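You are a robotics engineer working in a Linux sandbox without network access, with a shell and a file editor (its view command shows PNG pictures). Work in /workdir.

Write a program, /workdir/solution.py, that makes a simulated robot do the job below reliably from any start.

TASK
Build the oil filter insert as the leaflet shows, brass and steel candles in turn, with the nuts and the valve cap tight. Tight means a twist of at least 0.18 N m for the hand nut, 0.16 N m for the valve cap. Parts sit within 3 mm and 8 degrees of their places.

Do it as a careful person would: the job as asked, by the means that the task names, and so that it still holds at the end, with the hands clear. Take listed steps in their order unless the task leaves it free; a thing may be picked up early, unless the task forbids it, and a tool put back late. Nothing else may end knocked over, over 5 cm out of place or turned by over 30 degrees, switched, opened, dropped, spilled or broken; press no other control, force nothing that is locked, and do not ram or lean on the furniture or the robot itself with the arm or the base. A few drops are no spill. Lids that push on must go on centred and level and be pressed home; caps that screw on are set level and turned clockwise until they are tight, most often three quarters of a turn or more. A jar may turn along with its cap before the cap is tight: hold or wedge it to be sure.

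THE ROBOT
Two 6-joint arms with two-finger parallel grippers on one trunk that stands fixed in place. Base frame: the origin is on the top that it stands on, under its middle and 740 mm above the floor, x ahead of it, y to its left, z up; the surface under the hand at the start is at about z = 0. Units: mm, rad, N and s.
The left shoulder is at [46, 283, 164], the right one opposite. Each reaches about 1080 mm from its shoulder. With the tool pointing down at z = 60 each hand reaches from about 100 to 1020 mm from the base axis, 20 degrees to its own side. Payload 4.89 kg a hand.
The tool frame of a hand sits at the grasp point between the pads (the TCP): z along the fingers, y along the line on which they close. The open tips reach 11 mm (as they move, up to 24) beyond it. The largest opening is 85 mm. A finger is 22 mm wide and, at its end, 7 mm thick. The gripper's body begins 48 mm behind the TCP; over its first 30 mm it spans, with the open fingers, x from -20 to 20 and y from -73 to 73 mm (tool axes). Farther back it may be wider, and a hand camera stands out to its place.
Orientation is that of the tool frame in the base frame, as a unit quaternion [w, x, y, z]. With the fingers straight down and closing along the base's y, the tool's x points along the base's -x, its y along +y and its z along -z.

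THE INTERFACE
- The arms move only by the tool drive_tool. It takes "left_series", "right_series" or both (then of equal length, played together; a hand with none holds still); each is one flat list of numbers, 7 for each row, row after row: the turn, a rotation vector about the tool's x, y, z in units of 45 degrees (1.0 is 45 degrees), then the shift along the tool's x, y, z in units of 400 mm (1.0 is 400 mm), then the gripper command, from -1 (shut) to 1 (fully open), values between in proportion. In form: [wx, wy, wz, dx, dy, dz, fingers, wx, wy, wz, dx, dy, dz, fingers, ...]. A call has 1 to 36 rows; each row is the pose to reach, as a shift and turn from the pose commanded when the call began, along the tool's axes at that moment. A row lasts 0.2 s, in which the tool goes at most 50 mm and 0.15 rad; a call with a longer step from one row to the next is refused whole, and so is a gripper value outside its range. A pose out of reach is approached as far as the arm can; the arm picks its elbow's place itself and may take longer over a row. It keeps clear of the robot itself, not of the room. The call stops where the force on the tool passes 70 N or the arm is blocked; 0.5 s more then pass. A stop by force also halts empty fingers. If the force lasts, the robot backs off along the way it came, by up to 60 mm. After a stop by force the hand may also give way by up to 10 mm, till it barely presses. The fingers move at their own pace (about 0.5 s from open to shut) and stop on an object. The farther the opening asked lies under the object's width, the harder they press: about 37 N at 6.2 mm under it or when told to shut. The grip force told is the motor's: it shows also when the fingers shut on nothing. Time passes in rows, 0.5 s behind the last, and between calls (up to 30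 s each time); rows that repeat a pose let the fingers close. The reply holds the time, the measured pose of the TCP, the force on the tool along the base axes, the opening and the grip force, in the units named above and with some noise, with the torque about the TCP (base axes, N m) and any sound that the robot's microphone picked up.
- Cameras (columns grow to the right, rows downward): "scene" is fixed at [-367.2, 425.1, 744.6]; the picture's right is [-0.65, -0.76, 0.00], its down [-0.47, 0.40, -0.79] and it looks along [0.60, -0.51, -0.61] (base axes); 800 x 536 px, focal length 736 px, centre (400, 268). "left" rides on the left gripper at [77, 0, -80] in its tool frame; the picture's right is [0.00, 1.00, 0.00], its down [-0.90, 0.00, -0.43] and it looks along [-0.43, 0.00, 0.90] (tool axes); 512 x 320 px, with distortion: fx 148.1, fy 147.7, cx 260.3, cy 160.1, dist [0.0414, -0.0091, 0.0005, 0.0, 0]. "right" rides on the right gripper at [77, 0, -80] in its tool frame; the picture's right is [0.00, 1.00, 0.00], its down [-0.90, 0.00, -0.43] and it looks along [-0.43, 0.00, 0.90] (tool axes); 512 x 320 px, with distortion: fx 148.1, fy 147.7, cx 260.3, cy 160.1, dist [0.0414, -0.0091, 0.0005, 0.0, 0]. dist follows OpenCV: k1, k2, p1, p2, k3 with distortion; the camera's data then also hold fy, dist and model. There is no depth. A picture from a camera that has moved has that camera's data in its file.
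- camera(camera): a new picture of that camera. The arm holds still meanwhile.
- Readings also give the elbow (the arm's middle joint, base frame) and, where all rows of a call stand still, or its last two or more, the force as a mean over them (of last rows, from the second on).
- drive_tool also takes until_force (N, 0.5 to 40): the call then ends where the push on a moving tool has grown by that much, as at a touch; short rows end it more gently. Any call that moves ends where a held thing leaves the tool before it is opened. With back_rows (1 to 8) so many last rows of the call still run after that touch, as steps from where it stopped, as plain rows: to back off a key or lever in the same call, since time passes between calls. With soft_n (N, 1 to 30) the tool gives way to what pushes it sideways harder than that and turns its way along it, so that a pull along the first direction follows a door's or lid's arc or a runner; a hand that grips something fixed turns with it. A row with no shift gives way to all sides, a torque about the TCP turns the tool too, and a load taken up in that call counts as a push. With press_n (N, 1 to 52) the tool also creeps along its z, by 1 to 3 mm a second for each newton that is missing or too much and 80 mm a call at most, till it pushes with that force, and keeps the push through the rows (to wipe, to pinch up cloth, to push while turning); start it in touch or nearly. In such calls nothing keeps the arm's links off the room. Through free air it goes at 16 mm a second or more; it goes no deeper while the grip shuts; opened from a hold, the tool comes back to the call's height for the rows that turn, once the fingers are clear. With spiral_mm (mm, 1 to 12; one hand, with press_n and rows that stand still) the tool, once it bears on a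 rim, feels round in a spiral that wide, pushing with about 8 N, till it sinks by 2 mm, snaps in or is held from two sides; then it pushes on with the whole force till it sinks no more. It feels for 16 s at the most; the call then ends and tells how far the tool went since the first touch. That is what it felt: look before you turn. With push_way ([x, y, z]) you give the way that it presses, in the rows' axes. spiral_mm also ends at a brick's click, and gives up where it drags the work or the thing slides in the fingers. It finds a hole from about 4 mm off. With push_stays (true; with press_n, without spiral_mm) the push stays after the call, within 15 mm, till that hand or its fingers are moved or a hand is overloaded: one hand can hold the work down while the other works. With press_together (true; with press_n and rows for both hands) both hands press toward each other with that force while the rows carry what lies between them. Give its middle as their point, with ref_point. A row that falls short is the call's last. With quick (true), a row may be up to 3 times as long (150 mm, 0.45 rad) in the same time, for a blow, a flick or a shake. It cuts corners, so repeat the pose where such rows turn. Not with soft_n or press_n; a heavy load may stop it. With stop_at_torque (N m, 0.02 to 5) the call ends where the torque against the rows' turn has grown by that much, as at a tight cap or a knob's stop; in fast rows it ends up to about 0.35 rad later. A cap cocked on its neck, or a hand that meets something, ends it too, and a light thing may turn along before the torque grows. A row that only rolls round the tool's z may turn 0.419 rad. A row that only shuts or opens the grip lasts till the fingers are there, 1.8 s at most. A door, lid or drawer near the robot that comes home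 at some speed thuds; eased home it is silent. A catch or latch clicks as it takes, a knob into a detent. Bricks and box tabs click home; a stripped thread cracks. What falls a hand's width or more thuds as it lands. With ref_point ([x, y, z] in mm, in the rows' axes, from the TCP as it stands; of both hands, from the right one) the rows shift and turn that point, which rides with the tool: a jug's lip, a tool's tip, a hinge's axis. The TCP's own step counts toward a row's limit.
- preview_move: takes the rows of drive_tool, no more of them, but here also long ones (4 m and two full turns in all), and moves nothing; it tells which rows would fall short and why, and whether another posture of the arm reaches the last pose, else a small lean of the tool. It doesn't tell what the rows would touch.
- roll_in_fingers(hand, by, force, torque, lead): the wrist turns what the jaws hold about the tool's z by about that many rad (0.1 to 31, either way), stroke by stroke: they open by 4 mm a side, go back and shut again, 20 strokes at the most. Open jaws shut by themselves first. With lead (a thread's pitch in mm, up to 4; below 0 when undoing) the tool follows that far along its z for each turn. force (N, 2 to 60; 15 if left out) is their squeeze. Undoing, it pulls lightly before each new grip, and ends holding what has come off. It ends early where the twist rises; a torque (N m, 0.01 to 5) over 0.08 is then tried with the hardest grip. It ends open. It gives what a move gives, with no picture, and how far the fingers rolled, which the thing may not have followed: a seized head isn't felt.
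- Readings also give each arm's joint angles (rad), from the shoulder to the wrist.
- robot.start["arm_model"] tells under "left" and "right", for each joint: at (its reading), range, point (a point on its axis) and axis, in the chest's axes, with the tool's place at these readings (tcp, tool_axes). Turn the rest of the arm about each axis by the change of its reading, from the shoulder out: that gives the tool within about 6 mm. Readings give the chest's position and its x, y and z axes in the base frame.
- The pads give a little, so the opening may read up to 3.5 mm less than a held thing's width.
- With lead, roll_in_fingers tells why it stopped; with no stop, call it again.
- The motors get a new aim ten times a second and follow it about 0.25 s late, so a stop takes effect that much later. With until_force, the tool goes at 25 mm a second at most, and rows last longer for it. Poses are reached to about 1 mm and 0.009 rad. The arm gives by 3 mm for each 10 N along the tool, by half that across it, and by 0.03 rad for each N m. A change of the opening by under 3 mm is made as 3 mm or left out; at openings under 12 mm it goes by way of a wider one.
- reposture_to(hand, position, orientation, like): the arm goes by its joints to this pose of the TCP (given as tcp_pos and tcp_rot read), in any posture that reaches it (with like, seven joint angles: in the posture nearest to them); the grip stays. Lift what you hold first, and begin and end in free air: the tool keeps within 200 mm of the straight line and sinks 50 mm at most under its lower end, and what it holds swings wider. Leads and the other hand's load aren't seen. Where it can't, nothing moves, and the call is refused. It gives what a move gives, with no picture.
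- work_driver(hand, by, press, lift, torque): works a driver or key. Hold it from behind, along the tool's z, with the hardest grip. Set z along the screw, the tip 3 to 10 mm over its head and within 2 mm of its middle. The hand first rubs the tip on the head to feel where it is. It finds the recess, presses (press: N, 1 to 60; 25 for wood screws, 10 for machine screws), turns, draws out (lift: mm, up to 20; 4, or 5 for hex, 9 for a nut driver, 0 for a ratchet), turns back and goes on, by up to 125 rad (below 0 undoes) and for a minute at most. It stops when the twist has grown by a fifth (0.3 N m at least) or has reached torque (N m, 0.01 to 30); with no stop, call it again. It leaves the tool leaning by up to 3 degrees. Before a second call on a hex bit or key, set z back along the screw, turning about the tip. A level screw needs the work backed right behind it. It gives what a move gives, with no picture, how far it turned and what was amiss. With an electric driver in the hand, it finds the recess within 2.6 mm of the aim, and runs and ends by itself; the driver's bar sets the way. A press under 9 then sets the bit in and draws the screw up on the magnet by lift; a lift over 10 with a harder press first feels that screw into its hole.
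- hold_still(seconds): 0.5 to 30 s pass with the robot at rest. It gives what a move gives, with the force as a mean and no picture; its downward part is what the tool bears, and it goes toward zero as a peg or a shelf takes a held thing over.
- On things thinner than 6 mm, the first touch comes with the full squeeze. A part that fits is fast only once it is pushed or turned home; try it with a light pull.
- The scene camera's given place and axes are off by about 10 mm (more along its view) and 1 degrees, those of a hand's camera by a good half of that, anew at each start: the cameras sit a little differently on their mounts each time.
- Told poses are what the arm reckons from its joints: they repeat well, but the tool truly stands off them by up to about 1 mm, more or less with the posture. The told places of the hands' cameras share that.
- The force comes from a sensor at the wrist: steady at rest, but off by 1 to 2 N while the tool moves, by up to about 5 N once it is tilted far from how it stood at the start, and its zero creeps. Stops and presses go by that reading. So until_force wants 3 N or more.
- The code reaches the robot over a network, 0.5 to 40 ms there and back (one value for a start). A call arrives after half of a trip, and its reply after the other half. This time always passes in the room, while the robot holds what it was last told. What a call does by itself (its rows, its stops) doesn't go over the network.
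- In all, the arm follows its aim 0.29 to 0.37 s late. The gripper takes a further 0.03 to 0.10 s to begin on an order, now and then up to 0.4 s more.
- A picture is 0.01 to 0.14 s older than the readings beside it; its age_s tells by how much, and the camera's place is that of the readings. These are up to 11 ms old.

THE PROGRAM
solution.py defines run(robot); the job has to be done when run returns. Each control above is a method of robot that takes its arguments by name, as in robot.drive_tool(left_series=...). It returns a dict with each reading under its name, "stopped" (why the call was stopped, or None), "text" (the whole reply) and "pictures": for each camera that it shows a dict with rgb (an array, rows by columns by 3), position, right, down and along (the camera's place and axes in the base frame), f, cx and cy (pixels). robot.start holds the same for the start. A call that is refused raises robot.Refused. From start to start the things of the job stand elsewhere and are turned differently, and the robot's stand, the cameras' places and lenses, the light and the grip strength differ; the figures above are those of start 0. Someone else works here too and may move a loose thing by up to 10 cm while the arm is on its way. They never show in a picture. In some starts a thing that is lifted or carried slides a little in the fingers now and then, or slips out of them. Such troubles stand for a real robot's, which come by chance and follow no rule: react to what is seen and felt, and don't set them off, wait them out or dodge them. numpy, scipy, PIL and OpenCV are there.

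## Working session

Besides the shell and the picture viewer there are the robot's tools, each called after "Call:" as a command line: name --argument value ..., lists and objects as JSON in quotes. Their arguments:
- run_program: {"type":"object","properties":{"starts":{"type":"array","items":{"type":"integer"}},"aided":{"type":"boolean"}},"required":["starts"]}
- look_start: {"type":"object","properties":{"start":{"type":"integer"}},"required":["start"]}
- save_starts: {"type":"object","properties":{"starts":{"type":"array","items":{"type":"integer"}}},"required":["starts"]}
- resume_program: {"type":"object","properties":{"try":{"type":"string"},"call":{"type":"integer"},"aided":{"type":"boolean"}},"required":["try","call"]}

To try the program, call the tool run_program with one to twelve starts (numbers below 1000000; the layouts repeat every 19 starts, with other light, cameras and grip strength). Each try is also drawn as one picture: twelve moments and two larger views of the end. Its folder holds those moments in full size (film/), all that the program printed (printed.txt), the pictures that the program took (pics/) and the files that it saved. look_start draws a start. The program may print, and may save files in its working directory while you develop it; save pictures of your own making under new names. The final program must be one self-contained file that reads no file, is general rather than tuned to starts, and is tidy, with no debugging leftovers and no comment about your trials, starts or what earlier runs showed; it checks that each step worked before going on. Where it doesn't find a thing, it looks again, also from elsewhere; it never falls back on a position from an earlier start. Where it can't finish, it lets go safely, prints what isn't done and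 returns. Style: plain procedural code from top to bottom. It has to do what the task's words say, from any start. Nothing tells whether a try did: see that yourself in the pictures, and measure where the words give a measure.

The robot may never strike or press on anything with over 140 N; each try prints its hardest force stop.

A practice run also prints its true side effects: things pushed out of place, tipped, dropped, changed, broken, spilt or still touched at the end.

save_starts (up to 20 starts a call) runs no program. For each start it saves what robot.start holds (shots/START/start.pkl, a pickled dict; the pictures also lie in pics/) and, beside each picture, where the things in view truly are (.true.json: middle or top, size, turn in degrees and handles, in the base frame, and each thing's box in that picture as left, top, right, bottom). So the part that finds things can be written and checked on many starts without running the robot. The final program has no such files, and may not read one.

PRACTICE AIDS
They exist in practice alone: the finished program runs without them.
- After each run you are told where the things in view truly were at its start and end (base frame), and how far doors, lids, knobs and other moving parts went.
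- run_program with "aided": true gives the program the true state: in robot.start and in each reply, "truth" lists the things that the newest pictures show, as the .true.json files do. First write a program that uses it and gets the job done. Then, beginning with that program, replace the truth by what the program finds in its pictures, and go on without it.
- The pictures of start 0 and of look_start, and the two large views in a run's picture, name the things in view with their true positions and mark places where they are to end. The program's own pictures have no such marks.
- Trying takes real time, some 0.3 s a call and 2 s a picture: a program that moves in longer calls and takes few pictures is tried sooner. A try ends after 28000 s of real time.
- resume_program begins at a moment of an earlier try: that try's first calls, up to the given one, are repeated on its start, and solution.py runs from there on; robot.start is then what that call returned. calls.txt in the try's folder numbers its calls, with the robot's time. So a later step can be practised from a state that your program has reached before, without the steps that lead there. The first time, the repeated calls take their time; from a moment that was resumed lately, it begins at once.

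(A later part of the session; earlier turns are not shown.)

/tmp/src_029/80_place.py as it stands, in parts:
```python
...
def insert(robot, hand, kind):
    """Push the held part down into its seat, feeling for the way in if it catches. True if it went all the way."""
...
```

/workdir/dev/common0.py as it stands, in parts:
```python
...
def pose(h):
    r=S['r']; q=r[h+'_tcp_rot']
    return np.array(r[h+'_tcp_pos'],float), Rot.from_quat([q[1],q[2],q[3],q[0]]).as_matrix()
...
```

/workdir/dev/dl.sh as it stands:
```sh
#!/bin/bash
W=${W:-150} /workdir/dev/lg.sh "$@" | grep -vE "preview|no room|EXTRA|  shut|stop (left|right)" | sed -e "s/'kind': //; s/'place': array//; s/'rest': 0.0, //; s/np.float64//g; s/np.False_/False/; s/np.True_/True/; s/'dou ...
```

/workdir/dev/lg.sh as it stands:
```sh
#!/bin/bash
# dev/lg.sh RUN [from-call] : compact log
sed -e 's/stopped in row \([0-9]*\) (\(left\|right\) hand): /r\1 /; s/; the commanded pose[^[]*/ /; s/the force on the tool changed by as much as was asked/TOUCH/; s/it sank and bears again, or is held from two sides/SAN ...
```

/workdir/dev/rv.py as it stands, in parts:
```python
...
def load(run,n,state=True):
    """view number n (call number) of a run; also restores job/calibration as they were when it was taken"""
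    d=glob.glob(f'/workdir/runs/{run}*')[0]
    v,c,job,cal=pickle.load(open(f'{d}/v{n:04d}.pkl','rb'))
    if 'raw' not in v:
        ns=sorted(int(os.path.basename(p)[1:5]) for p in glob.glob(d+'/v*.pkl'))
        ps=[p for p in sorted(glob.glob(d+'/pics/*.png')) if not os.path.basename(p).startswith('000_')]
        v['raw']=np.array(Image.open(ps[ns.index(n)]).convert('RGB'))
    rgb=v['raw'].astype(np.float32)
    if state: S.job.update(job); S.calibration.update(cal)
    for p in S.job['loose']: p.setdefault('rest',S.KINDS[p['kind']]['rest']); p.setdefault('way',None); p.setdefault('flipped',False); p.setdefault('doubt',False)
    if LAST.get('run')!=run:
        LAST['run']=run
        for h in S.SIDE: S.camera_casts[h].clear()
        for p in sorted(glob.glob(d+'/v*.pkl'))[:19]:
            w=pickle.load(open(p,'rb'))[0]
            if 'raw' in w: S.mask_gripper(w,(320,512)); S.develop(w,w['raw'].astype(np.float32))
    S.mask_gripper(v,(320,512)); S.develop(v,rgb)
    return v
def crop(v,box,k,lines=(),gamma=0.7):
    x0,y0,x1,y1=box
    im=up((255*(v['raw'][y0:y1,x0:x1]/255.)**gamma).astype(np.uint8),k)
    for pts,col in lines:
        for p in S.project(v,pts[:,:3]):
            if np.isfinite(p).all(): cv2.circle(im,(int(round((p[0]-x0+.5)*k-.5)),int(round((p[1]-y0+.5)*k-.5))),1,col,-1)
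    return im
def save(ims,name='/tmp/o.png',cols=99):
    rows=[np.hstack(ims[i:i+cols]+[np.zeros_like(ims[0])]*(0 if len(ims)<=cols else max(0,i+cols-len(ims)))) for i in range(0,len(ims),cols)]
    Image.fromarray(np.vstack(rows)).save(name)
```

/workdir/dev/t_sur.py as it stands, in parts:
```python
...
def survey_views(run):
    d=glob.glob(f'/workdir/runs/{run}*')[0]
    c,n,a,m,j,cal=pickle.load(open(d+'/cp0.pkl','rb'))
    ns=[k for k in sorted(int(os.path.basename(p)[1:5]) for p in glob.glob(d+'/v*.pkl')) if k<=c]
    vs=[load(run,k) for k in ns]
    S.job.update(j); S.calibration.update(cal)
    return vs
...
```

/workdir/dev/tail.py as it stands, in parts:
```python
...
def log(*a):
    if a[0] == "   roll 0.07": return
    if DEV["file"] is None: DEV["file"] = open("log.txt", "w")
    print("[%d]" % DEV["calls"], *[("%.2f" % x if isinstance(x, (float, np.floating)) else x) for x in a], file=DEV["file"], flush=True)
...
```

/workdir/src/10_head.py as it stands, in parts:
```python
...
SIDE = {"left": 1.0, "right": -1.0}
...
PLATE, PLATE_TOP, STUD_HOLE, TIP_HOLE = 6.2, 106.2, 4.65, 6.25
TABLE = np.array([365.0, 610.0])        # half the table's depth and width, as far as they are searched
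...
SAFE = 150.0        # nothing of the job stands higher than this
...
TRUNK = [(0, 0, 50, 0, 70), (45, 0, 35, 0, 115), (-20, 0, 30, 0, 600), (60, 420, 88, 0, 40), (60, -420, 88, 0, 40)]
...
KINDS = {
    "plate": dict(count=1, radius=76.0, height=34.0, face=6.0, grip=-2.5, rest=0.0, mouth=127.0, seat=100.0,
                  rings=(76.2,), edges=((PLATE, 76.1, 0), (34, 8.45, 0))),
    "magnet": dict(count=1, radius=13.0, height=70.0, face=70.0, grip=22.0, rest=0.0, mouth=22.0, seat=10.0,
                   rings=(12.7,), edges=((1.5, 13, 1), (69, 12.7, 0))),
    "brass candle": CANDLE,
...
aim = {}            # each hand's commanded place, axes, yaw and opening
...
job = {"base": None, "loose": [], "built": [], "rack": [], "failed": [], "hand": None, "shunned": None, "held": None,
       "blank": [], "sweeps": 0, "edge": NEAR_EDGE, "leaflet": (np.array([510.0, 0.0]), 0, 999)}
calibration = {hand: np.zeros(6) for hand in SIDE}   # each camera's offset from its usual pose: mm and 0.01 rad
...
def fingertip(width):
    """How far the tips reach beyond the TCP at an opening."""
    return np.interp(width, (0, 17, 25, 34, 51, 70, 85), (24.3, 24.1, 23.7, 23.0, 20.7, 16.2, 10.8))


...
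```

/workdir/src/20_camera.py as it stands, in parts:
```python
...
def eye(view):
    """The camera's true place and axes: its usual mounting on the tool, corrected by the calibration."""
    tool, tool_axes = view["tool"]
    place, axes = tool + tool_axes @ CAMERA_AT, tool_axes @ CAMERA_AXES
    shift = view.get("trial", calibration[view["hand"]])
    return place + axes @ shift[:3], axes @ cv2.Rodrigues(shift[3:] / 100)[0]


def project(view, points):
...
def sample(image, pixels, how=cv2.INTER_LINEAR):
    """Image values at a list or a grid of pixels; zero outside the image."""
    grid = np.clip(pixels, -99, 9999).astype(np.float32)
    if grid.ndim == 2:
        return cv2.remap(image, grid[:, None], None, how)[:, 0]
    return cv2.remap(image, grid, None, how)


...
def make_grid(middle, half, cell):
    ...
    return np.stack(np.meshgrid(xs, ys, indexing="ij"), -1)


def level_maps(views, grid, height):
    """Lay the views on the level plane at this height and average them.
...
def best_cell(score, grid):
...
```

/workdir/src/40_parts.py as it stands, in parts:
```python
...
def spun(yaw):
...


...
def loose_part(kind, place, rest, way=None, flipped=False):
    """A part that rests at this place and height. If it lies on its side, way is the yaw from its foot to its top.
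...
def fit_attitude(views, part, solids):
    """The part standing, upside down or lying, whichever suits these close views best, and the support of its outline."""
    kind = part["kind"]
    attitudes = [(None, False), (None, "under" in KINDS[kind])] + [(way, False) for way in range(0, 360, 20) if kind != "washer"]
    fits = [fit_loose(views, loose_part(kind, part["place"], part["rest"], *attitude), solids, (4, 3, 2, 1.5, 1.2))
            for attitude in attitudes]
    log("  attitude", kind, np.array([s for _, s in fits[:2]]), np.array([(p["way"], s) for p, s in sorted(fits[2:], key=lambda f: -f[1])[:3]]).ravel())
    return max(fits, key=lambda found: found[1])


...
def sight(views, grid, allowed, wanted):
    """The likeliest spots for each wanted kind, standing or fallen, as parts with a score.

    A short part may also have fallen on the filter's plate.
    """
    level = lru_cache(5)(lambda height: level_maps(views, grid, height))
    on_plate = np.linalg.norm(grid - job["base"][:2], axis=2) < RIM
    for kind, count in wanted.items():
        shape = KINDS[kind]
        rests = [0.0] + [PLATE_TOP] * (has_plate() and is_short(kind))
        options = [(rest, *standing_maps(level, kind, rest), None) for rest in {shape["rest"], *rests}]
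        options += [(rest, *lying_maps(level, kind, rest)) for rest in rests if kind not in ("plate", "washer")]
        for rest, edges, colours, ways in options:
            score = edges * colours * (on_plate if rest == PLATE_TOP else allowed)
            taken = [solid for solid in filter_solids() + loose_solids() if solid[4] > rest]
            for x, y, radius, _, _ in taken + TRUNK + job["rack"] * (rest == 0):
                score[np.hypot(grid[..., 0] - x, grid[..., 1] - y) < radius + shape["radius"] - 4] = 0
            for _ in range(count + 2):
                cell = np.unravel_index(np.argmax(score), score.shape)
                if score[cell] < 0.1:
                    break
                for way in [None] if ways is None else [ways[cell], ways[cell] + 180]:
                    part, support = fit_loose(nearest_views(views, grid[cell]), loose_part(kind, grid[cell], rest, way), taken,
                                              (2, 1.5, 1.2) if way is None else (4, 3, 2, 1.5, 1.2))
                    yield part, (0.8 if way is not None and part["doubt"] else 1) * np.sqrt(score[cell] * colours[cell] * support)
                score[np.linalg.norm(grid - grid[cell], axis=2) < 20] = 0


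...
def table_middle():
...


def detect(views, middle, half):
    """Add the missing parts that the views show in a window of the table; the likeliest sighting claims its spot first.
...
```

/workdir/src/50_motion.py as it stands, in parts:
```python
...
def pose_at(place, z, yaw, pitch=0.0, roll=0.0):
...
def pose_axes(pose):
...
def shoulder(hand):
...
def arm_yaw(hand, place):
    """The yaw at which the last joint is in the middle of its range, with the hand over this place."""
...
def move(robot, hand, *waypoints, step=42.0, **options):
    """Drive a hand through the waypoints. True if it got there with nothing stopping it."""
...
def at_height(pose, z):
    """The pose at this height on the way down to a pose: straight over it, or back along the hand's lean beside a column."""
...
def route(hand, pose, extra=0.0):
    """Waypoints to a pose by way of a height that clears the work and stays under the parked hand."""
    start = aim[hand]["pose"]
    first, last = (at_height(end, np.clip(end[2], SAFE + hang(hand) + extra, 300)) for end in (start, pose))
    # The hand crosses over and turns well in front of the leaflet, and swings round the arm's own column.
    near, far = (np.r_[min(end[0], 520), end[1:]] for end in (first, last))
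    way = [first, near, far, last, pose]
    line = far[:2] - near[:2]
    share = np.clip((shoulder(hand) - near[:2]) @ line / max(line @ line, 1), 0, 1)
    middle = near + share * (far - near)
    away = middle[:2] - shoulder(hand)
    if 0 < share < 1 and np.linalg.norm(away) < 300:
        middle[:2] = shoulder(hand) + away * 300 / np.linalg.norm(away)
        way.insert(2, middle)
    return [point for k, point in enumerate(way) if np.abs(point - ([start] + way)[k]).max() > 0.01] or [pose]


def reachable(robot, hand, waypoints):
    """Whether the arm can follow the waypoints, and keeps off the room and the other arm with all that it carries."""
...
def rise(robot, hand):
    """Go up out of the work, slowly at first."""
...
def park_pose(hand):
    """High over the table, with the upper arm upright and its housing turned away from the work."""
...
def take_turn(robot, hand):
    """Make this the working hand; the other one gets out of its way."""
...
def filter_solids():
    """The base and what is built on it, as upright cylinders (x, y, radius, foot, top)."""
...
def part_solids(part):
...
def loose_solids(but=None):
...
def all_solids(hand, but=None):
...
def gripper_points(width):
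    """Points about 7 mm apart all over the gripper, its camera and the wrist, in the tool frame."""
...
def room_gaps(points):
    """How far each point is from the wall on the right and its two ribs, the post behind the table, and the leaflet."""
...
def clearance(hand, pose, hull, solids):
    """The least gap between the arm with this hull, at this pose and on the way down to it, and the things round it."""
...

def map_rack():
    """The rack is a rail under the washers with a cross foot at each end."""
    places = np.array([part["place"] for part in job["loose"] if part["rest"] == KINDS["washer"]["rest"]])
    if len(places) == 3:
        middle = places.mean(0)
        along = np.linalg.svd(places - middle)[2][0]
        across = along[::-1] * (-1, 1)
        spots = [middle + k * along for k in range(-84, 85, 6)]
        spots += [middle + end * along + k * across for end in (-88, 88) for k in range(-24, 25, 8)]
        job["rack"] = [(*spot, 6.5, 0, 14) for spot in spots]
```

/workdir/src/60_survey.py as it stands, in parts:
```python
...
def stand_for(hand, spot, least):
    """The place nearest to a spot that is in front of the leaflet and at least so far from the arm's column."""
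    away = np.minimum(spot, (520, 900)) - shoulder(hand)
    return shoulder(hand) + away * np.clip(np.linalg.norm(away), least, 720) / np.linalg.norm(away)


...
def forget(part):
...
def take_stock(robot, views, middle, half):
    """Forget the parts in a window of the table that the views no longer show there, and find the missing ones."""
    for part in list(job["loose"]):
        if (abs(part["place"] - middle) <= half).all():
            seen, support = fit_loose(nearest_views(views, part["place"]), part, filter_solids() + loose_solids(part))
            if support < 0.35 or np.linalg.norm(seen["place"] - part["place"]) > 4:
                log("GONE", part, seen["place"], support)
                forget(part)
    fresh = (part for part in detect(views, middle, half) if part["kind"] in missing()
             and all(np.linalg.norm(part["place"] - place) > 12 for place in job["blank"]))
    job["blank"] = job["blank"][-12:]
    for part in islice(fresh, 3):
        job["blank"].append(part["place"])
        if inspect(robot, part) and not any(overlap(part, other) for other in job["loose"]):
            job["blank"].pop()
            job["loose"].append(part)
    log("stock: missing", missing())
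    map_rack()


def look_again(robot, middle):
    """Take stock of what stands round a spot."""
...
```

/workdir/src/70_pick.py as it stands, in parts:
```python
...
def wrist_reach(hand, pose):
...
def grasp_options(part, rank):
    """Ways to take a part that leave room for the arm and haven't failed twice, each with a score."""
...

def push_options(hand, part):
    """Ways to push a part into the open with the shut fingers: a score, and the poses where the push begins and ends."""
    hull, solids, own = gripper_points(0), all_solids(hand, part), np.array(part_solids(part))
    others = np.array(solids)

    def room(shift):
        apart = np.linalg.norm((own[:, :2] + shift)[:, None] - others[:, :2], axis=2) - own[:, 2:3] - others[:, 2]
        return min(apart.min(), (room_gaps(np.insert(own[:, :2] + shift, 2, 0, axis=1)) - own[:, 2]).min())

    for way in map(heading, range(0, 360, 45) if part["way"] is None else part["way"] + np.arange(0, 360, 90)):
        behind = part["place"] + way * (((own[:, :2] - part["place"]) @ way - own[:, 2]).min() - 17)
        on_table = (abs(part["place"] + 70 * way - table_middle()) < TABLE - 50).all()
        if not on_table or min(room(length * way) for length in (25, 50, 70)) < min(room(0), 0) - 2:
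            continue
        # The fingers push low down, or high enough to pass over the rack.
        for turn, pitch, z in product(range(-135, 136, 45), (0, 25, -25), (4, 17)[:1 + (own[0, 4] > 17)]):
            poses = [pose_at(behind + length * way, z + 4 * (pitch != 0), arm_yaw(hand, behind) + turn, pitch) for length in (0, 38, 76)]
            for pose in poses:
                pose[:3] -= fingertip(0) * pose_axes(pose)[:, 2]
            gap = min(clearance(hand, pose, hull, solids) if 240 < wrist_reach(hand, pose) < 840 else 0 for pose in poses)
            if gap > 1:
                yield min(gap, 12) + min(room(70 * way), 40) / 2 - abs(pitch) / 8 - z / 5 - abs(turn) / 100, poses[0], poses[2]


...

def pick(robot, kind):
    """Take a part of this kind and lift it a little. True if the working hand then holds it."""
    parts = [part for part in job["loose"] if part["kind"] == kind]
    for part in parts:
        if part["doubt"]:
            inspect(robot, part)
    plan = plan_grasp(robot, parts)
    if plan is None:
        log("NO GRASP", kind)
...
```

```bash
cd /workdir; for r in 034 035; do echo "== $r"; dev/dl.sh $r | grep -v "seen\|off \|first\|filter" | cut -c1-175 | head -32; done
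```

```text
== 034
[233] found brass candle [81.01 48.11] 0.00 147.33 0.71
[233] stock: missing {}
[233] == checkpoint cp3.pkl clock 355.40 real 233
[233] NO GRASP brass candle
[237] NUDGE {'brass candle', ([81.01, 48.11]), 'way': (147.33), 'flipped': False, 
[252] found brass candle [25.19 74.13] 0.00 150.29 0.69
[252] stock: missing {}
[253] NO GRASP brass candle
[255] NUDGE {'brass candle', ([25.19, 74.13]), 'way': (150.29), 'flipped': False, 
[272] found brass candle [79.16 46.17] 0.00 155.48 0.62
[272] stock: missing {}
[272] NO GRASP brass candle
[276] NUDGE {'brass candle', ([79.16, 46.17]), 'way': (155.48), 'flipped': False, 
[295] found brass candle [27.43 66.9 ] 0.00 155.51 0.71
[295] stock: missing {}
[297] NO GRASP brass candle
[326] GONE {'washer', ([ 465.85, -126.64]), 'rest': 14.0, 'way': None, 'flipped': False, } [ 467.63 -124.73] 0.33
[326] found brass candle [28.32 67.29] 0.00 155.13 0.63
[326] found washer [ 466.35 -115.92] 14.00 None 0.42
[326] stock: missing {}
[328] NO GRASP brass candle
[357] found brass candle [28.28 67.31] 0.00 155.21 0.59
[357] stock: missing {}
[359] NO GRASP brass candle
[388] found brass candle [28.25 67.07] 0.00 155.12 0.61
[388] stock: missing {}
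[390] NO GRASP brass candle
[419] GONE {'washer', ([466.97, -71.82]), 'rest': 14.0, 'way': None, 'flipped': False, } [465.25 -69.53] 0.31
[419] GONE {'washer', ([ 466.35, -115.92]), 'rest': 14.0, 'way': None, 'flipped': False, } [ 466.33 -115.49] 0.31
[419] found brass candle [28.37 67.44] 0.00 155.01 0.63
[419] found washer [ 463.56 -114.97] 14.00 None 0.41
[419] faint washer [ 466.43 -168.17] 0.00 None 0.36
== 035
[218] found brass candle [192.74 -40.99] 0.00 233.19 0.61
[218] stock: missing {}
[218] == checkpoint cp3.pkl clock 324.60 real 207
[219] grasp brass candle [192.74 -40.99] 233.19 right [ 53.19 0. -16. ] 34.00 score -4.51 refused 0
[224] PICK FAILED False 33.90
[239] found brass candle [192.64 -41.07] 0.00 233.12 0.62
[239] stock: missing {}
[241] grasp brass candle [192.64 -41.07] 233.12 left [-126.88 0. 16. ] 34.00 score -5.91 refused 0
[246] PICK FAILED False 34.30
[261] found brass candle [193.53 -41.36] 0.00 233.12 0.59
[261] stock: missing {}
[261] NO GRASP brass candle
[262] NUDGE {'brass candle', ([193.53, -41.36]), 'way': (233.11), 'flipped': False, 
[279] found brass candle [159.97 -96.05] 0.00 233.33 0.60
[279] stock: missing {}
[282] grasp brass candle [159.97 -96.05] 233.33 right [53.33 0. 0. ] 34.00 score 12.91 refused 0
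[288] shut 21.70 42.60 [-44.67 -0. 18.48]
[293] set down {'brass candle', ([ 440., -240.]), 'way': (246.90), 'flipped': False, 
[297] grasp brass candle [ 440. -240.] 246.91 right [-113.09 55. 0. ] 34.00 score 6.98 refused 0
[304] shut 21.70 42.80 [21.43 -0. 55.43]
[309] set down {'brass candle', ([ 440., -240.]), 'way': None, 'flipped': False, } [ 434.49 -252.
[313] grasp brass candle [ 440. -240.] None right [6.91 0. 0. ] 34.00 score 14.60 refused 0
[319] shut 22.00 43.50 [-0.08 0. 93.4 ]
[321] place brass candle 280 -112 gap 9.90
[323] held brass candle [ 0.03 -0.1 -0.08 0.06 0.12 0. ] 0.85 other [0.24 0.07 0.66 0.34 3.46 0. ] 0.76
[325] held brass candle [ 0.04 -0.05 -0.07 0.02 0.04 0. ] 0.90 other [ 0.2 0.11 1. -0.27 3.77 0. ] 0.61
[331] seated brass candle [330.47 -42.56 10. ] 0.94
[332] == checkpoint cpend.pkl clock 526.40 real 373
```

```bash
cd /workdir; python - <<'EOF'
def block(p, start, end, new):
    s=open(p).read(); a=s.index(start); b=s.index(end,a); open(p,'w').write(s[:a]+new+s[b:])
block('src/70_pick.py','def push_options','def pick(','''def push_lines(part):
    """Straight pushes that take a part to an open spot: how good its grasp is there, where the push begins, and its shift."""
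    own, others = np.array(part_solids(part)), np.array(filter_solids() + loose_solids() + job["rack"] + TRUNK)

    def room(shift):
        apart = np.linalg.norm((own[:, :2] + shift)[:, None] - others[:, :2], axis=2) - own[:, 2:3] - others[:, 2]
        return min(apart.min(), (room_gaps(np.insert(own[:, :2] + shift, 2, 0, axis=1)) - own[:, 2]).min())

    ways = range(0, 360, 45) if part["way"] is None else part["way"] + np.arange(0, 360, 90)
    for way, length in product(map(heading, ways), (60, 110)):
        moved = {**part, "place": part["place"] + length * way}
        on_table = (abs(moved["place"] - table_middle()) < TABLE - 60).all()
        if on_table and min(room(share * way) for share in range(10, length + 1, 10)) > min(room(0), 0) - 2:
            grasps = grasp_options(moved, 2 * (part["way"] is not None or part["flipped"]))
            back = ((own[:, :2] - part["place"]) @ way - own[:, 2]).min() - 17
            yield max([grasp[0] for grasp in grasps], default=-20) - length / 50, part["place"] + back * way, (length + 8) * way


def push_options(part):
    """Ways to push a part with the shut fingers, low down or over the rack: a score, the hand, and its first and last pose."""
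    hull, heights = gripper_points(0), (4, 17)[:1 + (part_solids(part)[0][4] > 17)]
    for (score, start, shift), hand in product(push_lines(part), SIDE):
        solids = all_solids(hand)
        for turn, pitch, z in product(range(-135, 136, 45), (0, 25, -25), heights):
            first = pose_at(start, z + 4 * (pitch != 0), arm_yaw(hand, start) + turn, pitch)
            first[:3] -= fingertip(0) * pose_axes(first)[:, 2]
            poses = np.linspace(first, first + np.r_[shift, 0, 0, 0, 0], 5)
            gap = min(clearance(hand, pose, hull, solids) if 240 < wrist_reach(hand, pose) < 840 else 0 for pose in poses)
            if gap > 1:
                yield score + min(gap, 10) / 2 - abs(pitch) / 12 - z / 5 - abs(turn) / 100, hand, first, poses[-1]


def nudge(robot, part):
    """Push a part that leaves no room for a grasp into the open, and look where it has got to. False if that can't be done."""
    forget(part)
    for score, hand, first, last in sorted(push_options(part), key=lambda option: -option[0])[:40]:
        take_turn(robot, hand)
        aim[hand]["width"] = 0.0
        if reachable(robot, hand, route(hand, first, 30) + [last]):
            log("NUDGE", hand, first, last, score)
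            if move(robot, hand, *route(hand, at_height(first, SAFE + 25))) and move(robot, hand, first, step=5, until_force=6):
                move(robot, hand, last, step=4, until_force=10)
            rise(robot, hand)
            look_again(robot, part["place"] + (last - first)[:2])
            return True
    return False


''')
EOF
./build.sh dev/tail.py; cat > /tmp/b.py <<'EOF'
import sys,time; sys.path.insert(0,'/workdir/dev')
from rv import *
S.log=lambda *a: None
S.aim.update({h:{'pose':S.park_pose(h),'width':0} for h in S.SIDE})
for run,n,place,way in (('029_start5',232,(80.9,48.2),147.1),('029_start5',232,(28.3,67.2),155.1),('029_start11',217,(192.66,-41.0),233.2)):
    load(run,n); part=S.loose_part('brass candle',np.array(place),0.0,way); t=time.time()
    print([(round(a,1),b.round(),c.round()) for a,b,c in S.push_lines(part)])
    o=sorted(S.push_options(part),key=lambda x:-x[0])
    print(run,len(o),'%.1fs'%(time.time()-t))
    for x in o[:2]: print(' ',*x)
ns=sorted(int(os.path.basename(p)[1:5]) for p in glob.glob('/workdir/runs/034_start5/v*.pkl'))
vs=[load('034_start5',n) for n in ns if 419<n<480]
spot=np.array([466,-100,5.])
vs=sorted(vs,key=lambda v:np.linalg.norm(S.eye(v)[0]-spot)+999*(1-S.sample(v['free'],S.project(v,spot[None]))[0]))[:3]
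ims=[]
for v in vs:
    c=S.project(v,spot[None])[0].round().astype(int); c=np.clip(c,(60,60),(452,260)); ims.append(crop(v,(c[0]-60,c[1]-60,c[0]+60,c[1]+60),4))
save(ims)
EOF
python /tmp/b.py
```

```text
[(-21.2, array([139.,  11.]), array([-57.,  37.])), (np.float64(1.2), array([14., 92.]), array([ 57., -37.])), (np.float64(4.7), array([14., 92.]), array([ 99., -64.])), (np.float64(1.5), array([65., 24.]), array([37., 57.]))]
029_start5 21 5.3s
  5.401641356652306 right [ 21.91  97.71  30.02 215.19 -25.     0.  ] [120.99  33.61  30.02 215.19 -25.     0.  ]
  2.8016413566523055 right [ 21.91  97.71  43.02 215.19 -25.     0.  ] [120.99  33.61  43.02 215.19 -25.     0.  ]
[(-21.2, array([-44., 101.]), array([ 62., -29.])), (np.float64(2.7), array([-44., 101.]), array([107., -50.])), (np.float64(11.2), array([16., 41.]), array([29., 62.])), (np.float64(3.7), array([16., 41.]), array([ 50., 107.]))]
029_start5 2 5.2s
  -25.436486472863162 left [-52.38 107.56  43.02 -39.8  -25.     0.  ] [  9.3   78.93  43.02 -39.8  -25.     0.  ]
  -26.336486472863164 left [ -52.38  107.56   43.02 -219.8    25.      0.  ] [   9.3    78.93   43.02 -219.8    25.      0.  ]
[(np.float64(12.7), array([234.,  14.]), array([-41., -54.])), (np.float64(12.4), array([234.,  14.]), array([-71., -94.])), (np.float64(-6.9), array([ 145., -105.]), array([41., 54.])), (np.float64(6.3), array([216., -58.]), array([-54.,  41.]))]
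029_start11 19 5.0s
  13.245377868973128 left [227.14  21.83  30.02 -49.29 -25.     0.  ] [186.41 -32.61  30.02 -49.29 -25.     0.  ]
  10.901088291390035 right [232.65  24.25  30.02 -83.35 -25.     0.  ] [191.92 -30.2   30.02 -83.35 -25.     0.  ]
```

View /tmp/o.png

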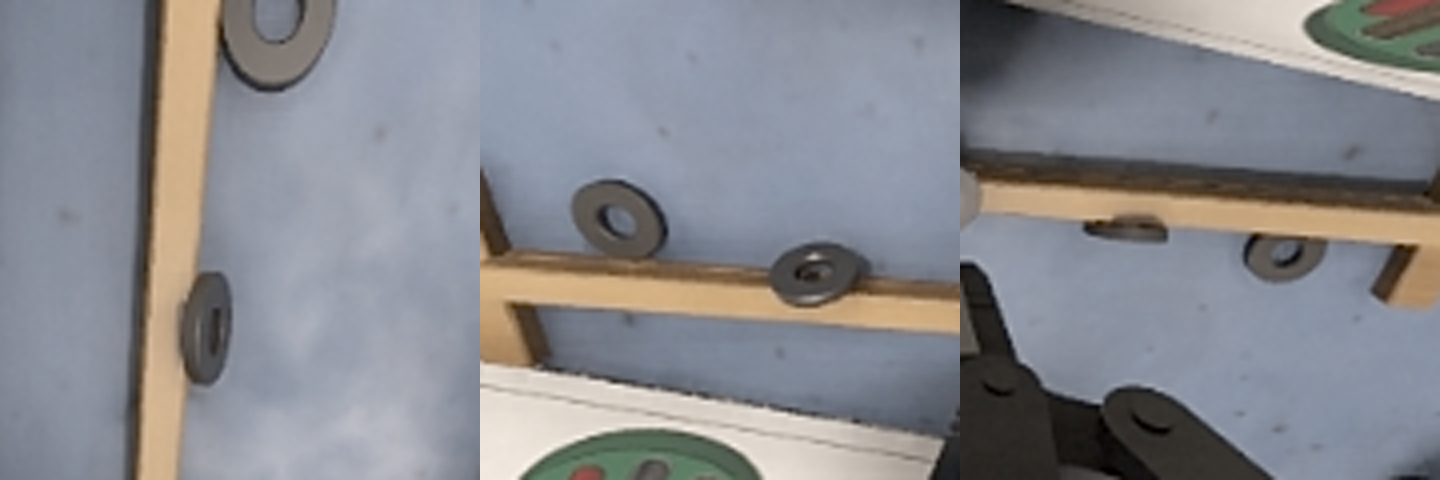

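```bash
cd /workdir; dev/dl.sh 034 419 | grep -E "faint|inspected|found w" | cut -c1-130 | head -20; python - <<'EOF'
def block(p, start, end, new):
    s=open(p).read(); a=s.index(start); b=s.index(end,a) if end else len(s); open(p,'w').write(s[:a]+new+s[b:])
block('src/50_motion.py','def map_rack',None,'''def map_rack(views, middle, half):
    """Find the washers' wooden rack, if it is in this window of the table: a rail with a cross foot at each end."""
    shape = np.array([(k, 0) for k in range(-84, 85, 6)] + [(end, k) for end in (-88, 88) for k in range(-24, 25, 8)])
    grid, spots, sightings = make_grid(middle, np.add(half, 100), 2.0), make_grid((0, 0), 110, 2.0), []
    wood = level_maps(views, grid, KINDS["washer"]["rest"])["wood"]
    for yaw in range(0, 180, 2):
        turned = shape @ spun(yaw)[:2, :2].T
        apart = np.linalg.norm(spots[:, :, None] - turned, axis=3).min(2)
        on, beside = apart < 6, (apart > 12) & (apart < 18)
        place, score = best_cell(cv2.filter2D(wood, -1, (on / on.sum() - beside / beside.sum()).astype(np.float32)), grid)
        sightings.append((score, place + turned))
    score, rack = max(sightings, key=lambda sighting: sighting[0])
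    log("rack", score, rack[14], rack[28] - rack[0])
    if score > 0.3:
        job["rack"] = [(*spot, 6.5, 0, 14) for spot in rack]
''')
s=open('src/60_survey.py').read()
s=s.replace('    map_rack()\n','').replace('''and find the missing ones."""
''','''and find the missing ones."""
    map_rack(views, middle, half)
''')
open('src/60_survey.py','w').write(s)
EOF
./build.sh dev/tail.py; cat > dev/t_rack.py <<'EOF'
import sys,time; sys.path.insert(0,'/workdir/dev')
from rv import *
out=[]
S.log=lambda *a: out.append(a)
for run in sys.argv[1:]:
    d=f'/workdir/runs/{run}'
    ns=sorted(int(os.path.basename(p)[1:5]) for p in glob.glob(d+'/v*.pkl'))
    c,_,_,_,j,cal=pickle.load(open(d+'/cp0.pkl','rb'))
    vs=[load(run,n) for n in ns if n<=c]; S.job.update(j); S.calibration.update(cal); old=np.array(j['rack'])[:,:2]
    t=time.time(); S.map_rack(vs,S.table_middle(),S.TABLE); new=np.array(S.job['rack'])[:,:2]
    print(run[4:].replace('start',''),'%.2f'%out[-1][1],'%.1f'%np.linalg.norm(old[:,None]-new,axis=2).min(1).max(),'%.0fs'%(time.time()-t),end=' | ',flush=True)
EOF
L=$(ls runs | grep -E "^02[579]" | tr '\n' ' '); A=$(echo $L | cut -d' ' -f1-15); B=$(echo $L | cut -d' ' -f16-); (python dev/t_rack.py $A > /tmp/f1.txt 2>&1 & python dev/t_rack.py $B > /tmp/f2.txt 2>&1; wait); cat /tmp/f1.txt; echo; cat /tmp/f2.txt
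```

```text
[419] found washer [ 463.56 -114.97] 14.00 None 0.41
[419] faint washer [ 466.43 -168.17] 0.00 None 0.36
[419] faint washer [463. 6.39] 14.00 None 0.31
[419] faint washer [307.97 550.84] 0.00 None 0.29
[419] faint washer [ 496.28 -145.65] 14.00 None 0.27
[419] faint washer [ 463. -154.16] 14.00 None 0.26
[437] inspected {'washer', ([ 466.43, -168.17]), 'way': None, 'flipped': False, } 0
[449] inspected {'washer', ([465.17, 5.64]), 'rest': 14.0, 'way': None, 'flipped': False, } 0.21
[465] inspected {'washer', ([309.22, 551.32]), 'way': None, 'flipped': False, } 0.14
[498] found washer [ 465.06 -119.71] 14.00 None 0.45
[498] faint washer [ 497.98 -148.9 ] 14.00 None 0.34
[498] faint washer [ 466.66 -167.44] 0.00 None 0.33
[498] faint washer [463.55 6.14] 14.00 None 0.31
[498] faint washer [ 510.64 -162.99] 0.00 None 0.30
[520] inspected {'washer', ([ 500.65, -148.49]), 'rest': 14.0, 'way': None, 'flipped': False, } 0.23
[544] inspected {'washer', ([ 514.17, -161.1 ]), 'way': None, 'flipped': False, } 0.24
[576] found washer [ 464.71 -118.42] 14.00 None 0.43
[576] faint washer [ 466.06 -168.09] 0.00 None 0.36
[576] faint washer [ 232.47 -377.69] 0.00 None 0.33
[576] faint washer [463.6 6.11] 14.00 None 0.30
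20 0.69 3.3 3s | 23 0.71 2.2 3s | 27 0.68 4.5 3s | Traceback (most recent call last):
  File "/workdir/dev/t_rack.py", line 8, in <module>
    c,_,_,_,j,cal=pickle.load(open(d+'/cp0.pkl','rb'))
                              ~~~~^^^^^^^^^^^^^^^^^^^
FileNotFoundError: [Errno 2] No such file or directory: '/workdir/runs/025_start29/cp0.pkl'

45 0.73 2.5 3s | 47 0.70 1.1 3s | 48 0.63 3.1 3s | 51 0.72 2.4 3s | 56 0.71 2.9 3s | 0 0.70 2.8 3s | 11 0.65 3.1 3s | 12 0.70 3.0 3s | 14 0.63 4.4 3s | 16 0.68 3.6 3s | 17 0.69 1.6 3s | 2 0.71 3.0 3s | 5 0.70 5.3 3s | 7 0.74 2.5 3s | 9 0.72 2.1 3s | 
```

```bash
cd /workdir; dev/lg.sh 034 419 437 | grep -v faint | cut -c1-210 | head; sed -i 's/^    c,_,_,_,j,cal=pickle/    if not os.path.exists(d+"\/cp0.pkl"): continue\n&/' dev/t_rack.py; python dev/t_rack.py $(ls runs | grep -E "^02[57]" | sed -n 4,15p)
```

```text
[419] preview: right hand would fall short: row 1, 2, 3 (row 1: the arm would meet the robot's body; short by 134.0 mm and 0.314 rad; another posture of the arm reaches the last pose)
[419] GONE {'kind': 'washer', 'place': array([466.97, -71.82]), 'rest': 14.0, 'way': None, 'flipped': False, 'doubt': False} [465.25 -69.53] 0.31
[419] GONE {'kind': 'washer', 'place': array([ 466.35, -115.92]), 'rest': 14.0, 'way': None, 'flipped': False, 'doubt': False} [ 466.33 -115.49] 0.31
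[419] found brass candle [28.37 67.44] 0.00 155.01 0.63
[419] found washer [ 463.56 -114.97] 14.00 None 0.41
[420] preview: right hand would fall short: row 1, 2, 3, 4, 5 (row 1: the arm would meet the robot's body; short by 130.0 mm and 0.506 rad; another posture of the arm reaches the last pose)
[421] preview: right hand would fall short: row 1, 2, 3, 4, 5 (row 1: the arm would meet the robot's body; short by 130.0 mm and 0.122 rad; another posture of the arm reaches the last pose)
[422] preview: right hand would fall short: row 1, 2, 3, 4, 5 (row 1: the arm would meet the robot's body; short by 130.0 mm and 0.262 rad; another posture of the arm reaches the last pose)
[423] preview: right hand would fall short: row 1, 2, 3, 4, 5, 6, 7 (row 1: the arm would meet the robot's body; short by 87.0 mm and 0.436 rad; another posture of the arm reaches the last pose)
[424] preview: right hand would fall short: row 1, 2, 3, 4, 5 (row 1: the arm would meet the robot's body; short by 130.0 mm and 0.506 rad; another posture of the arm reaches the last pose)
32 0.70 2.5 3s | 33 0.64 3.1 3s | 34 0.71 1.2 3s | 35 0.71 2.6 3s | 36 0.69 2.8 3s | 37 0.70 1.3 3s | 38 0.71 2.7 3s | 40 0.69 3.1 3s | 41 0.69 3.0 3s | 43 0.71 3.7 3s | 44 0.67 2.2 3s | 
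```

```bash
cd /workdir; dev/lg.sh 034 233 345 | grep -E "stop|NUDGE|preview|no room" | sed -e "s/'kind': //; s/'place': array//; s/'rest.*False} //; s/ hand would fall short//; s/another posture of the arm reaches the last pose/AP/; s/the arm would meet the robot's body/BODY/" | cut -c1-190 | head -30; python - <<'EOF'
import pickle,numpy as np
np.set_printoptions(precision=2,suppress=True)
c,n,a,m,j,cal=pickle.load(open('/workdir/runs/034_start5/cpend.pkl','rb'))
for h in ('left','right'): print(h,n[h+'_tcp_pos'],n[h+'_joint angles'],n[h+'_elbow'],a[h]['pose'])
EOF
```

```text
[236] preview: left: row 10 (row 10: BODY; short by 7.0 mm and 0.0 rad; no clear posture reaches the last pose from here; it does with the tool tur
[237] NUDGE {'brass candle', ([81.01, 48.11]), left [ 147.82 16.06 30.02 -150.46 -25. 0. ] [
[252] preview: left: row 3 (row 3: BODY; short by 0.0 mm and 0.401 rad; no clear posture reaches the last pose from here; it does with the tool tur
[252] no room on the way left [ -12.15 95.43 24.69 -209.71 55. 0. ]
[253] no room on the way right [-12.15 95.43 24.69 150.29 55. 0. ]
[255] NUDGE {'brass candle', ([25.19, 74.13]), left [-44.52 113.9 28.3 -84.57 0. 0. ] [ 21.4
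[273] preview: left: row 9 (row 9: BODY; short by 6.0 mm and 0.0 rad; no clear posture reaches the last pose from here; it does with the tool turne
[274] preview: left: row 2, 3, 4, 5, 6, 7, 8 (row 2: BODY; short by 15.0 mm and 0.384 rad; no clear posture reaches the last pose from here; it doe
[276] NUDGE {'brass candle', ([79.16, 46.17]), right [146.52 26.71 43.02 62.04 25. 0. ] [77.
[286] stop right [ 10.01 77.7 205. 35.32 0. 0. ] [ 10. 77.6 204.9] None [0.3, -0.6, -0.6]
[287] preview: right: row 1, 2, 3, 4 (row 1: BODY; short by 0.0 mm and 0.401 rad; AP)
[288] preview: right: row 1, 2, 3, 4, 5, 6, 7 (row 1: BODY; short by 0.0 mm and 0.471 rad; AP)
[293] stop right [ 10.01 77.7 205. 35.32 0. 0. ] [ 10.2 77.6 204.4] None [-0.3, -0.3, -0.9]
[294] preview: right: row 1, 2, 3, 4 (row 1: BODY; short by 0.0 mm and 0.401 rad; AP)
[295] preview: right: row 1, 2, 3, 4, 5, 6, 7 (row 1: BODY; short by 0.0 mm and 0.471 rad; AP)
[295] no room on the way right [-11.69 84.72 24.69 155.51 55. 0. ]
[296] stop right [ 411. -222. 620. 0. 0. 0.] [ 10. 77.4 207. ] None [-0.2, 0.0, -0.7]
[297] stop right [ 411. -222. 620. 0. 0. 0.] [ 10. 77.4 207. ] None [-0.4, 0.0, -0.8]
[297] no room on the way left [ -11.69 84.72 24.69 -204.49 55. 0. ]
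[320] preview: right: row 1, 2, 3, 4, 5, 6 (row 1: BODY; short by 111.0 mm and 0.401 rad; AP)
[321] preview: right: row 1, 2, 3, 4, 5 (row 1: BODY; short by 143.0 mm and 0.105 rad; AP)
[322] preview: right: row 1, 2, 3, 4 (row 1: BODY; short by 144.0 mm and 0.14 rad; AP)
[323] preview: right: row 1, 2, 3, 4 (row 1: BODY; short by 116.0 mm and 0.07 rad; AP)
[324] preview: right: row 1, 2, 3 (row 1: BODY; short by 109.0 mm and 0.157 rad; AP)
[325] preview: right: row 1, 2 (row 1: BODY; short by 138.0 mm and 0.419 rad; AP)
[326] preview: right: row 1, 2, 3 (row 1: BODY; short by 134.0 mm and 0.314 rad; AP)
[326] no room on the way right [-10.68 85.37 24.69 155.13 55. 0. ]
[327] stop right [ 411. -222. 620. 0. 0. 0.] [ 10. 77.4 207. ] None [-0.3, 0.3, -0.7]
[328] stop right [ 411. -222. 620. 0. 0. 0.] [ 10. 77.4 207. ] None [-0.3, -0.2, -0.7]
[328] no room on the way left [ -10.68 85.37 24.69 -204.87 55. 0. ]
left [410.7, 222.1, 619.4] [0.175, -0.005, 0.0, 0.808, 0.803, 1.573, 0.173] [57.0, 413.8, 589.0] [411. 222. 620.   0.   0.   0.]
right [10.0, 77.4, 207.0] [1.4, 0.035, 0.0, 1.899, 1.937, 1.571, 0.829] [56.1, -404.1, 589.0] [ 10.    77.4  207.    32.74  -0.03  -0.11]
```

View /workdir/runs/034_start5/film.png

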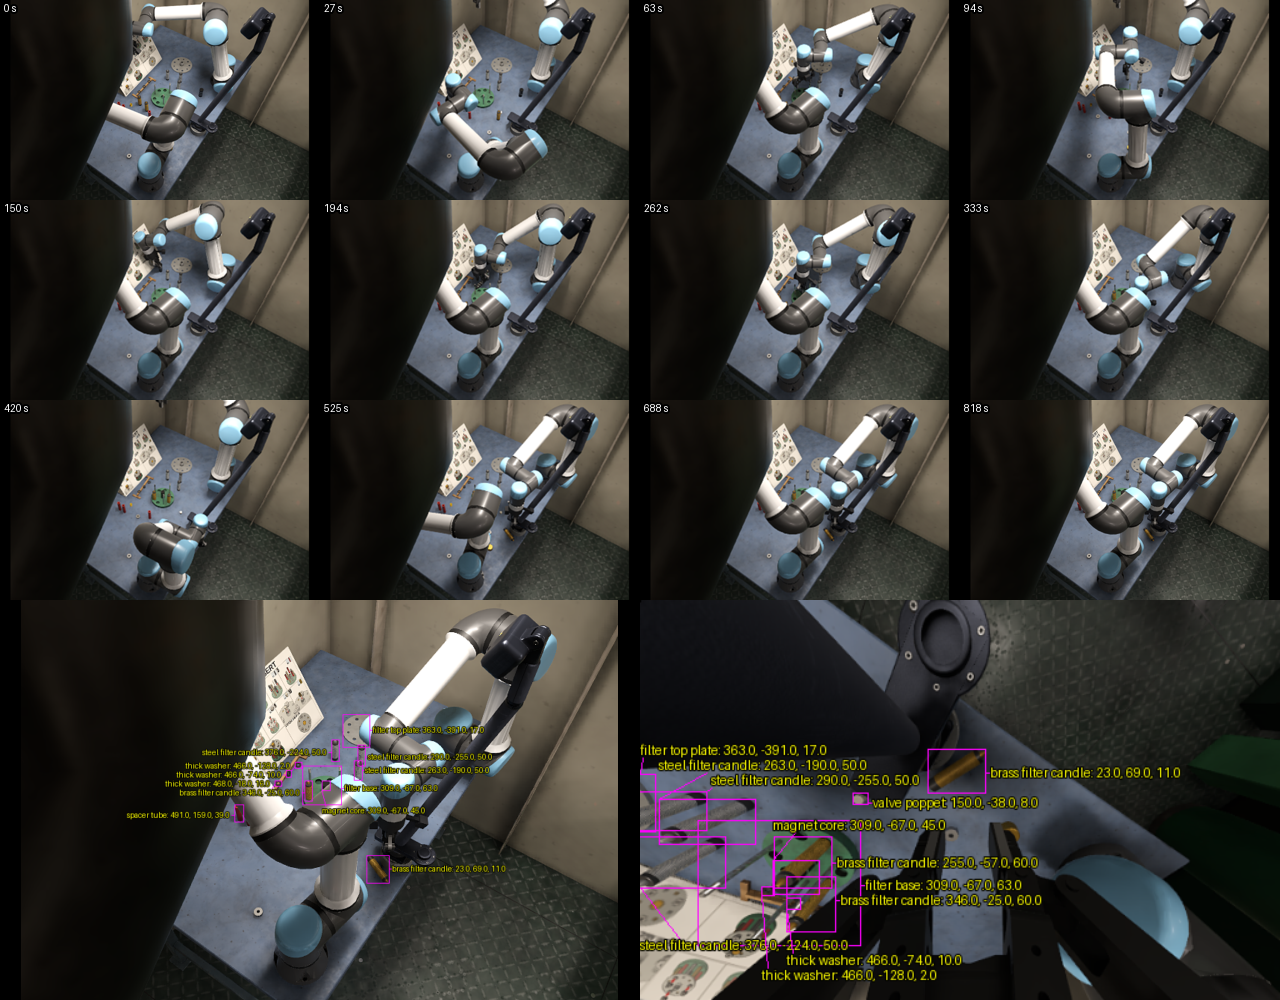

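```bash
cd /workdir; python - <<'EOF'
def sub(p, old, new):
    s=open(p).read(); assert s.count(old)==1, (p, old, s.count(old)); open(p,'w').write(s.replace(old,new))
sub('src/50_motion.py','''turns well in front of the leaflet, and swings round the arm's own column.
    near, far = (np.r_[min(end[0], 520), end[1:]]''','''turns well clear of the mast and the leaflet, and swings round the arm's own column.
    near, far = (np.r_[np.clip(end[0], 150, 520), end[1:]]''')
sub('src/60_survey.py','''that is in front of the leaflet and at least so far from the arm's column."""
    away = np.minimum(spot, (520, 900)) - shoulder(hand)''','''between the mast and the leaflet that is at least so far from the arm's column."""
    away = np.clip(spot, (150, -900), (520, 900)) - shoulder(hand)''')
sub('src/40_parts.py''',''' + [(way, False) for way in range(0, 360, 20) if kind != "washer"]''',''' + [(way, False) for way in range(0, 360, 20)]''')
sub('src/40_parts.py','''            score = edges * colours * (on_plate if rest == PLATE_TOP else allowed)
''','''            score = edges * colours * (allowed if rest == 0 else on_plate if rest == PLATE_TOP else on_rack)
''')
sub('src/40_parts.py','''    for kind, count in wanted.items():''','''    on_rack = np.any([np.linalg.norm(grid - spot[:2], axis=2) < 9 for spot in job["rack"]] or [allowed], 0)
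    for kind, count in wanted.items():''')
sub('src/40_parts.py','job["rack"] * (rest == 0):','job["rack"] * (kind != "washer"):')
EOF
./build.sh dev/tail.py; cat > /tmp/b.py <<'EOF'
import sys,time; sys.path.insert(0,'/workdir/dev')
from rv import *
S.log=lambda *a: print(*[("%.2f"%x if isinstance(x,(float,np.floating)) else x) for x in a])
def views(run,a,b):
    ns=sorted(int(os.path.basename(p)[1:5]) for p in glob.glob(f'/workdir/runs/{run}/v*.pkl'))
    return [load(run,n) for n in ns if a<n<=b]
for run,a,b in (('029_start5',233,276),('029_start5',277,319)):
    vs=views(run,a,b); S.job['loose']=[p for p in S.job['loose'] if p['kind']!='washer']; S.job['loose'].append(S.loose_part('brass candle',np.array([81,48.]),0.0,147))
    S.map_rack(vs,S.table_middle(),S.TABLE); S.detect(vs,S.table_middle(),S.TABLE)
vs=views('034_start5',437,449)+views('034_start5',498,520); print([v['tool'][0] for v in vs])
for grp in (vs[:4],vs[4:]):
  for place in ((466,-74),(466,-128),(466,-168),(480,-40),(500,-148)):
    p,s=S.fit_attitude(grp,S.loose_part('washer',np.array(place,float),0.0),S.filter_solids()); print('  ->',place,p['place'],p['way'],round(s,2))
EOF
python /tmp/b.py | cut -c1-150
```

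```text
rack 0.70 [474. -72.] [-23.38 166.37]
   found washer [468.98 -17.62] 14.00 None 0.55
   found washer [ 466.09 -127.9 ] 0.00 None 0.50
   faint washer [471.9 -74. ] 0.00 None 0.31
   faint washer [439.29  16.12] 0.00 None 0.27
   faint washer [489.19  22.49] 0.00 None 0.26
   faint washer [ 464.5  -166.68] 0.00 None 0.24
   faint washer [468.53 -76.97] 14.00 None 0.24
   faint washer [465.24   4.48] 14.00 None 0.22
   faint washer [470.75 -40.17] 14.00 None 0.19
rack 0.70 [474. -72.] [-23.38 166.37]
   found washer [ 466.28 -127.44] 0.00 None 0.60
   found washer [468.54 -17.76] 14.00 None 0.60
   faint washer [471.19 -74.14] 0.00 None 0.33
   faint washer [439.86  14.96] 0.00 None 0.33
   faint washer [ 464.03 -166.09] 0.00 None 0.32
   faint washer [462.85 -74.79] 14.00 None 0.28
   faint washer [484.84  21.93] 0.00 None 0.27
   faint washer [465.44   5.08] 14.00 None 0.24
   faint washer [470.85 -39.78] 14.00 None 0.20
   faint washer [438.8   15.13] 14.00 None 0.18
[array([462.2,   6.2,  74.5]), array([462.5,   6.1,  74.4]), array([462.7,   6.1,  74.6]), array([462.9,   6. ,  74.3]), array([ 498.3, -148.3,   74.1
  attitude washer [0.18 0.18] [358.82   0.41  25.44   0.34 195.91   0.31]
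  -> (466, -74) [469.73 -73.31] 358.8185617171347 0.41
  attitude washer [0.79 0.79] [326.73   0.35 342.39   0.31 301.68   0.28]
  -> (466, -128) [ 466.36 -127.76] None 0.79
  attitude washer [0.35 0.35] [163.3    0.35 165.05   0.34  80.5    0.25]
  -> (466, -168) [ 459.84 -163.44] 163.2998986260795 0.35
  attitude washer [0.15 0.15] [ 11.93   0.32  19.16   0.3  187.18   0.28]
  -> (480, -40) [474.99 -31.9 ] 11.933701577791942 0.32
  attitude washer [0.31 0.31] [297.77   0.3   34.64   0.28 227.52   0.25]
  -> (500, -148) [ 500.77 -148.77] None 0.31
  attitude washer [0.23 0.23] [363.7    0.4  184.59   0.37   5.29   0.37]
  -> (466, -74) [465.9  -72.24] 363.70087884931075 0.4
  attitude washer [0.7 0.7] [235.57   0.37 177.72   0.32 324.19   0.31]
  -> (466, -128) [ 465.76 -127.23] None 0.7
  attitude washer [0.26 0.26] [275.49   0.37 268.65   0.32 131.85   0.27]
  -> (466, -168) [ 464.11 -172.46] 275.49100995565766 0.37
  attitude washer [0.15 0.15] [187.7    0.48 181.78   0.48 179.41   0.46]
  -> (480, -40) [478.14 -44.25] 187.7030631382534 0.48
  attitude washer [0.23 0.23] [ 95.89   0.36 355.3    0.35   8.62   0.34]
  -> (500, -148) [ 498.79 -155.75] 95.8912639977236 0.36
```

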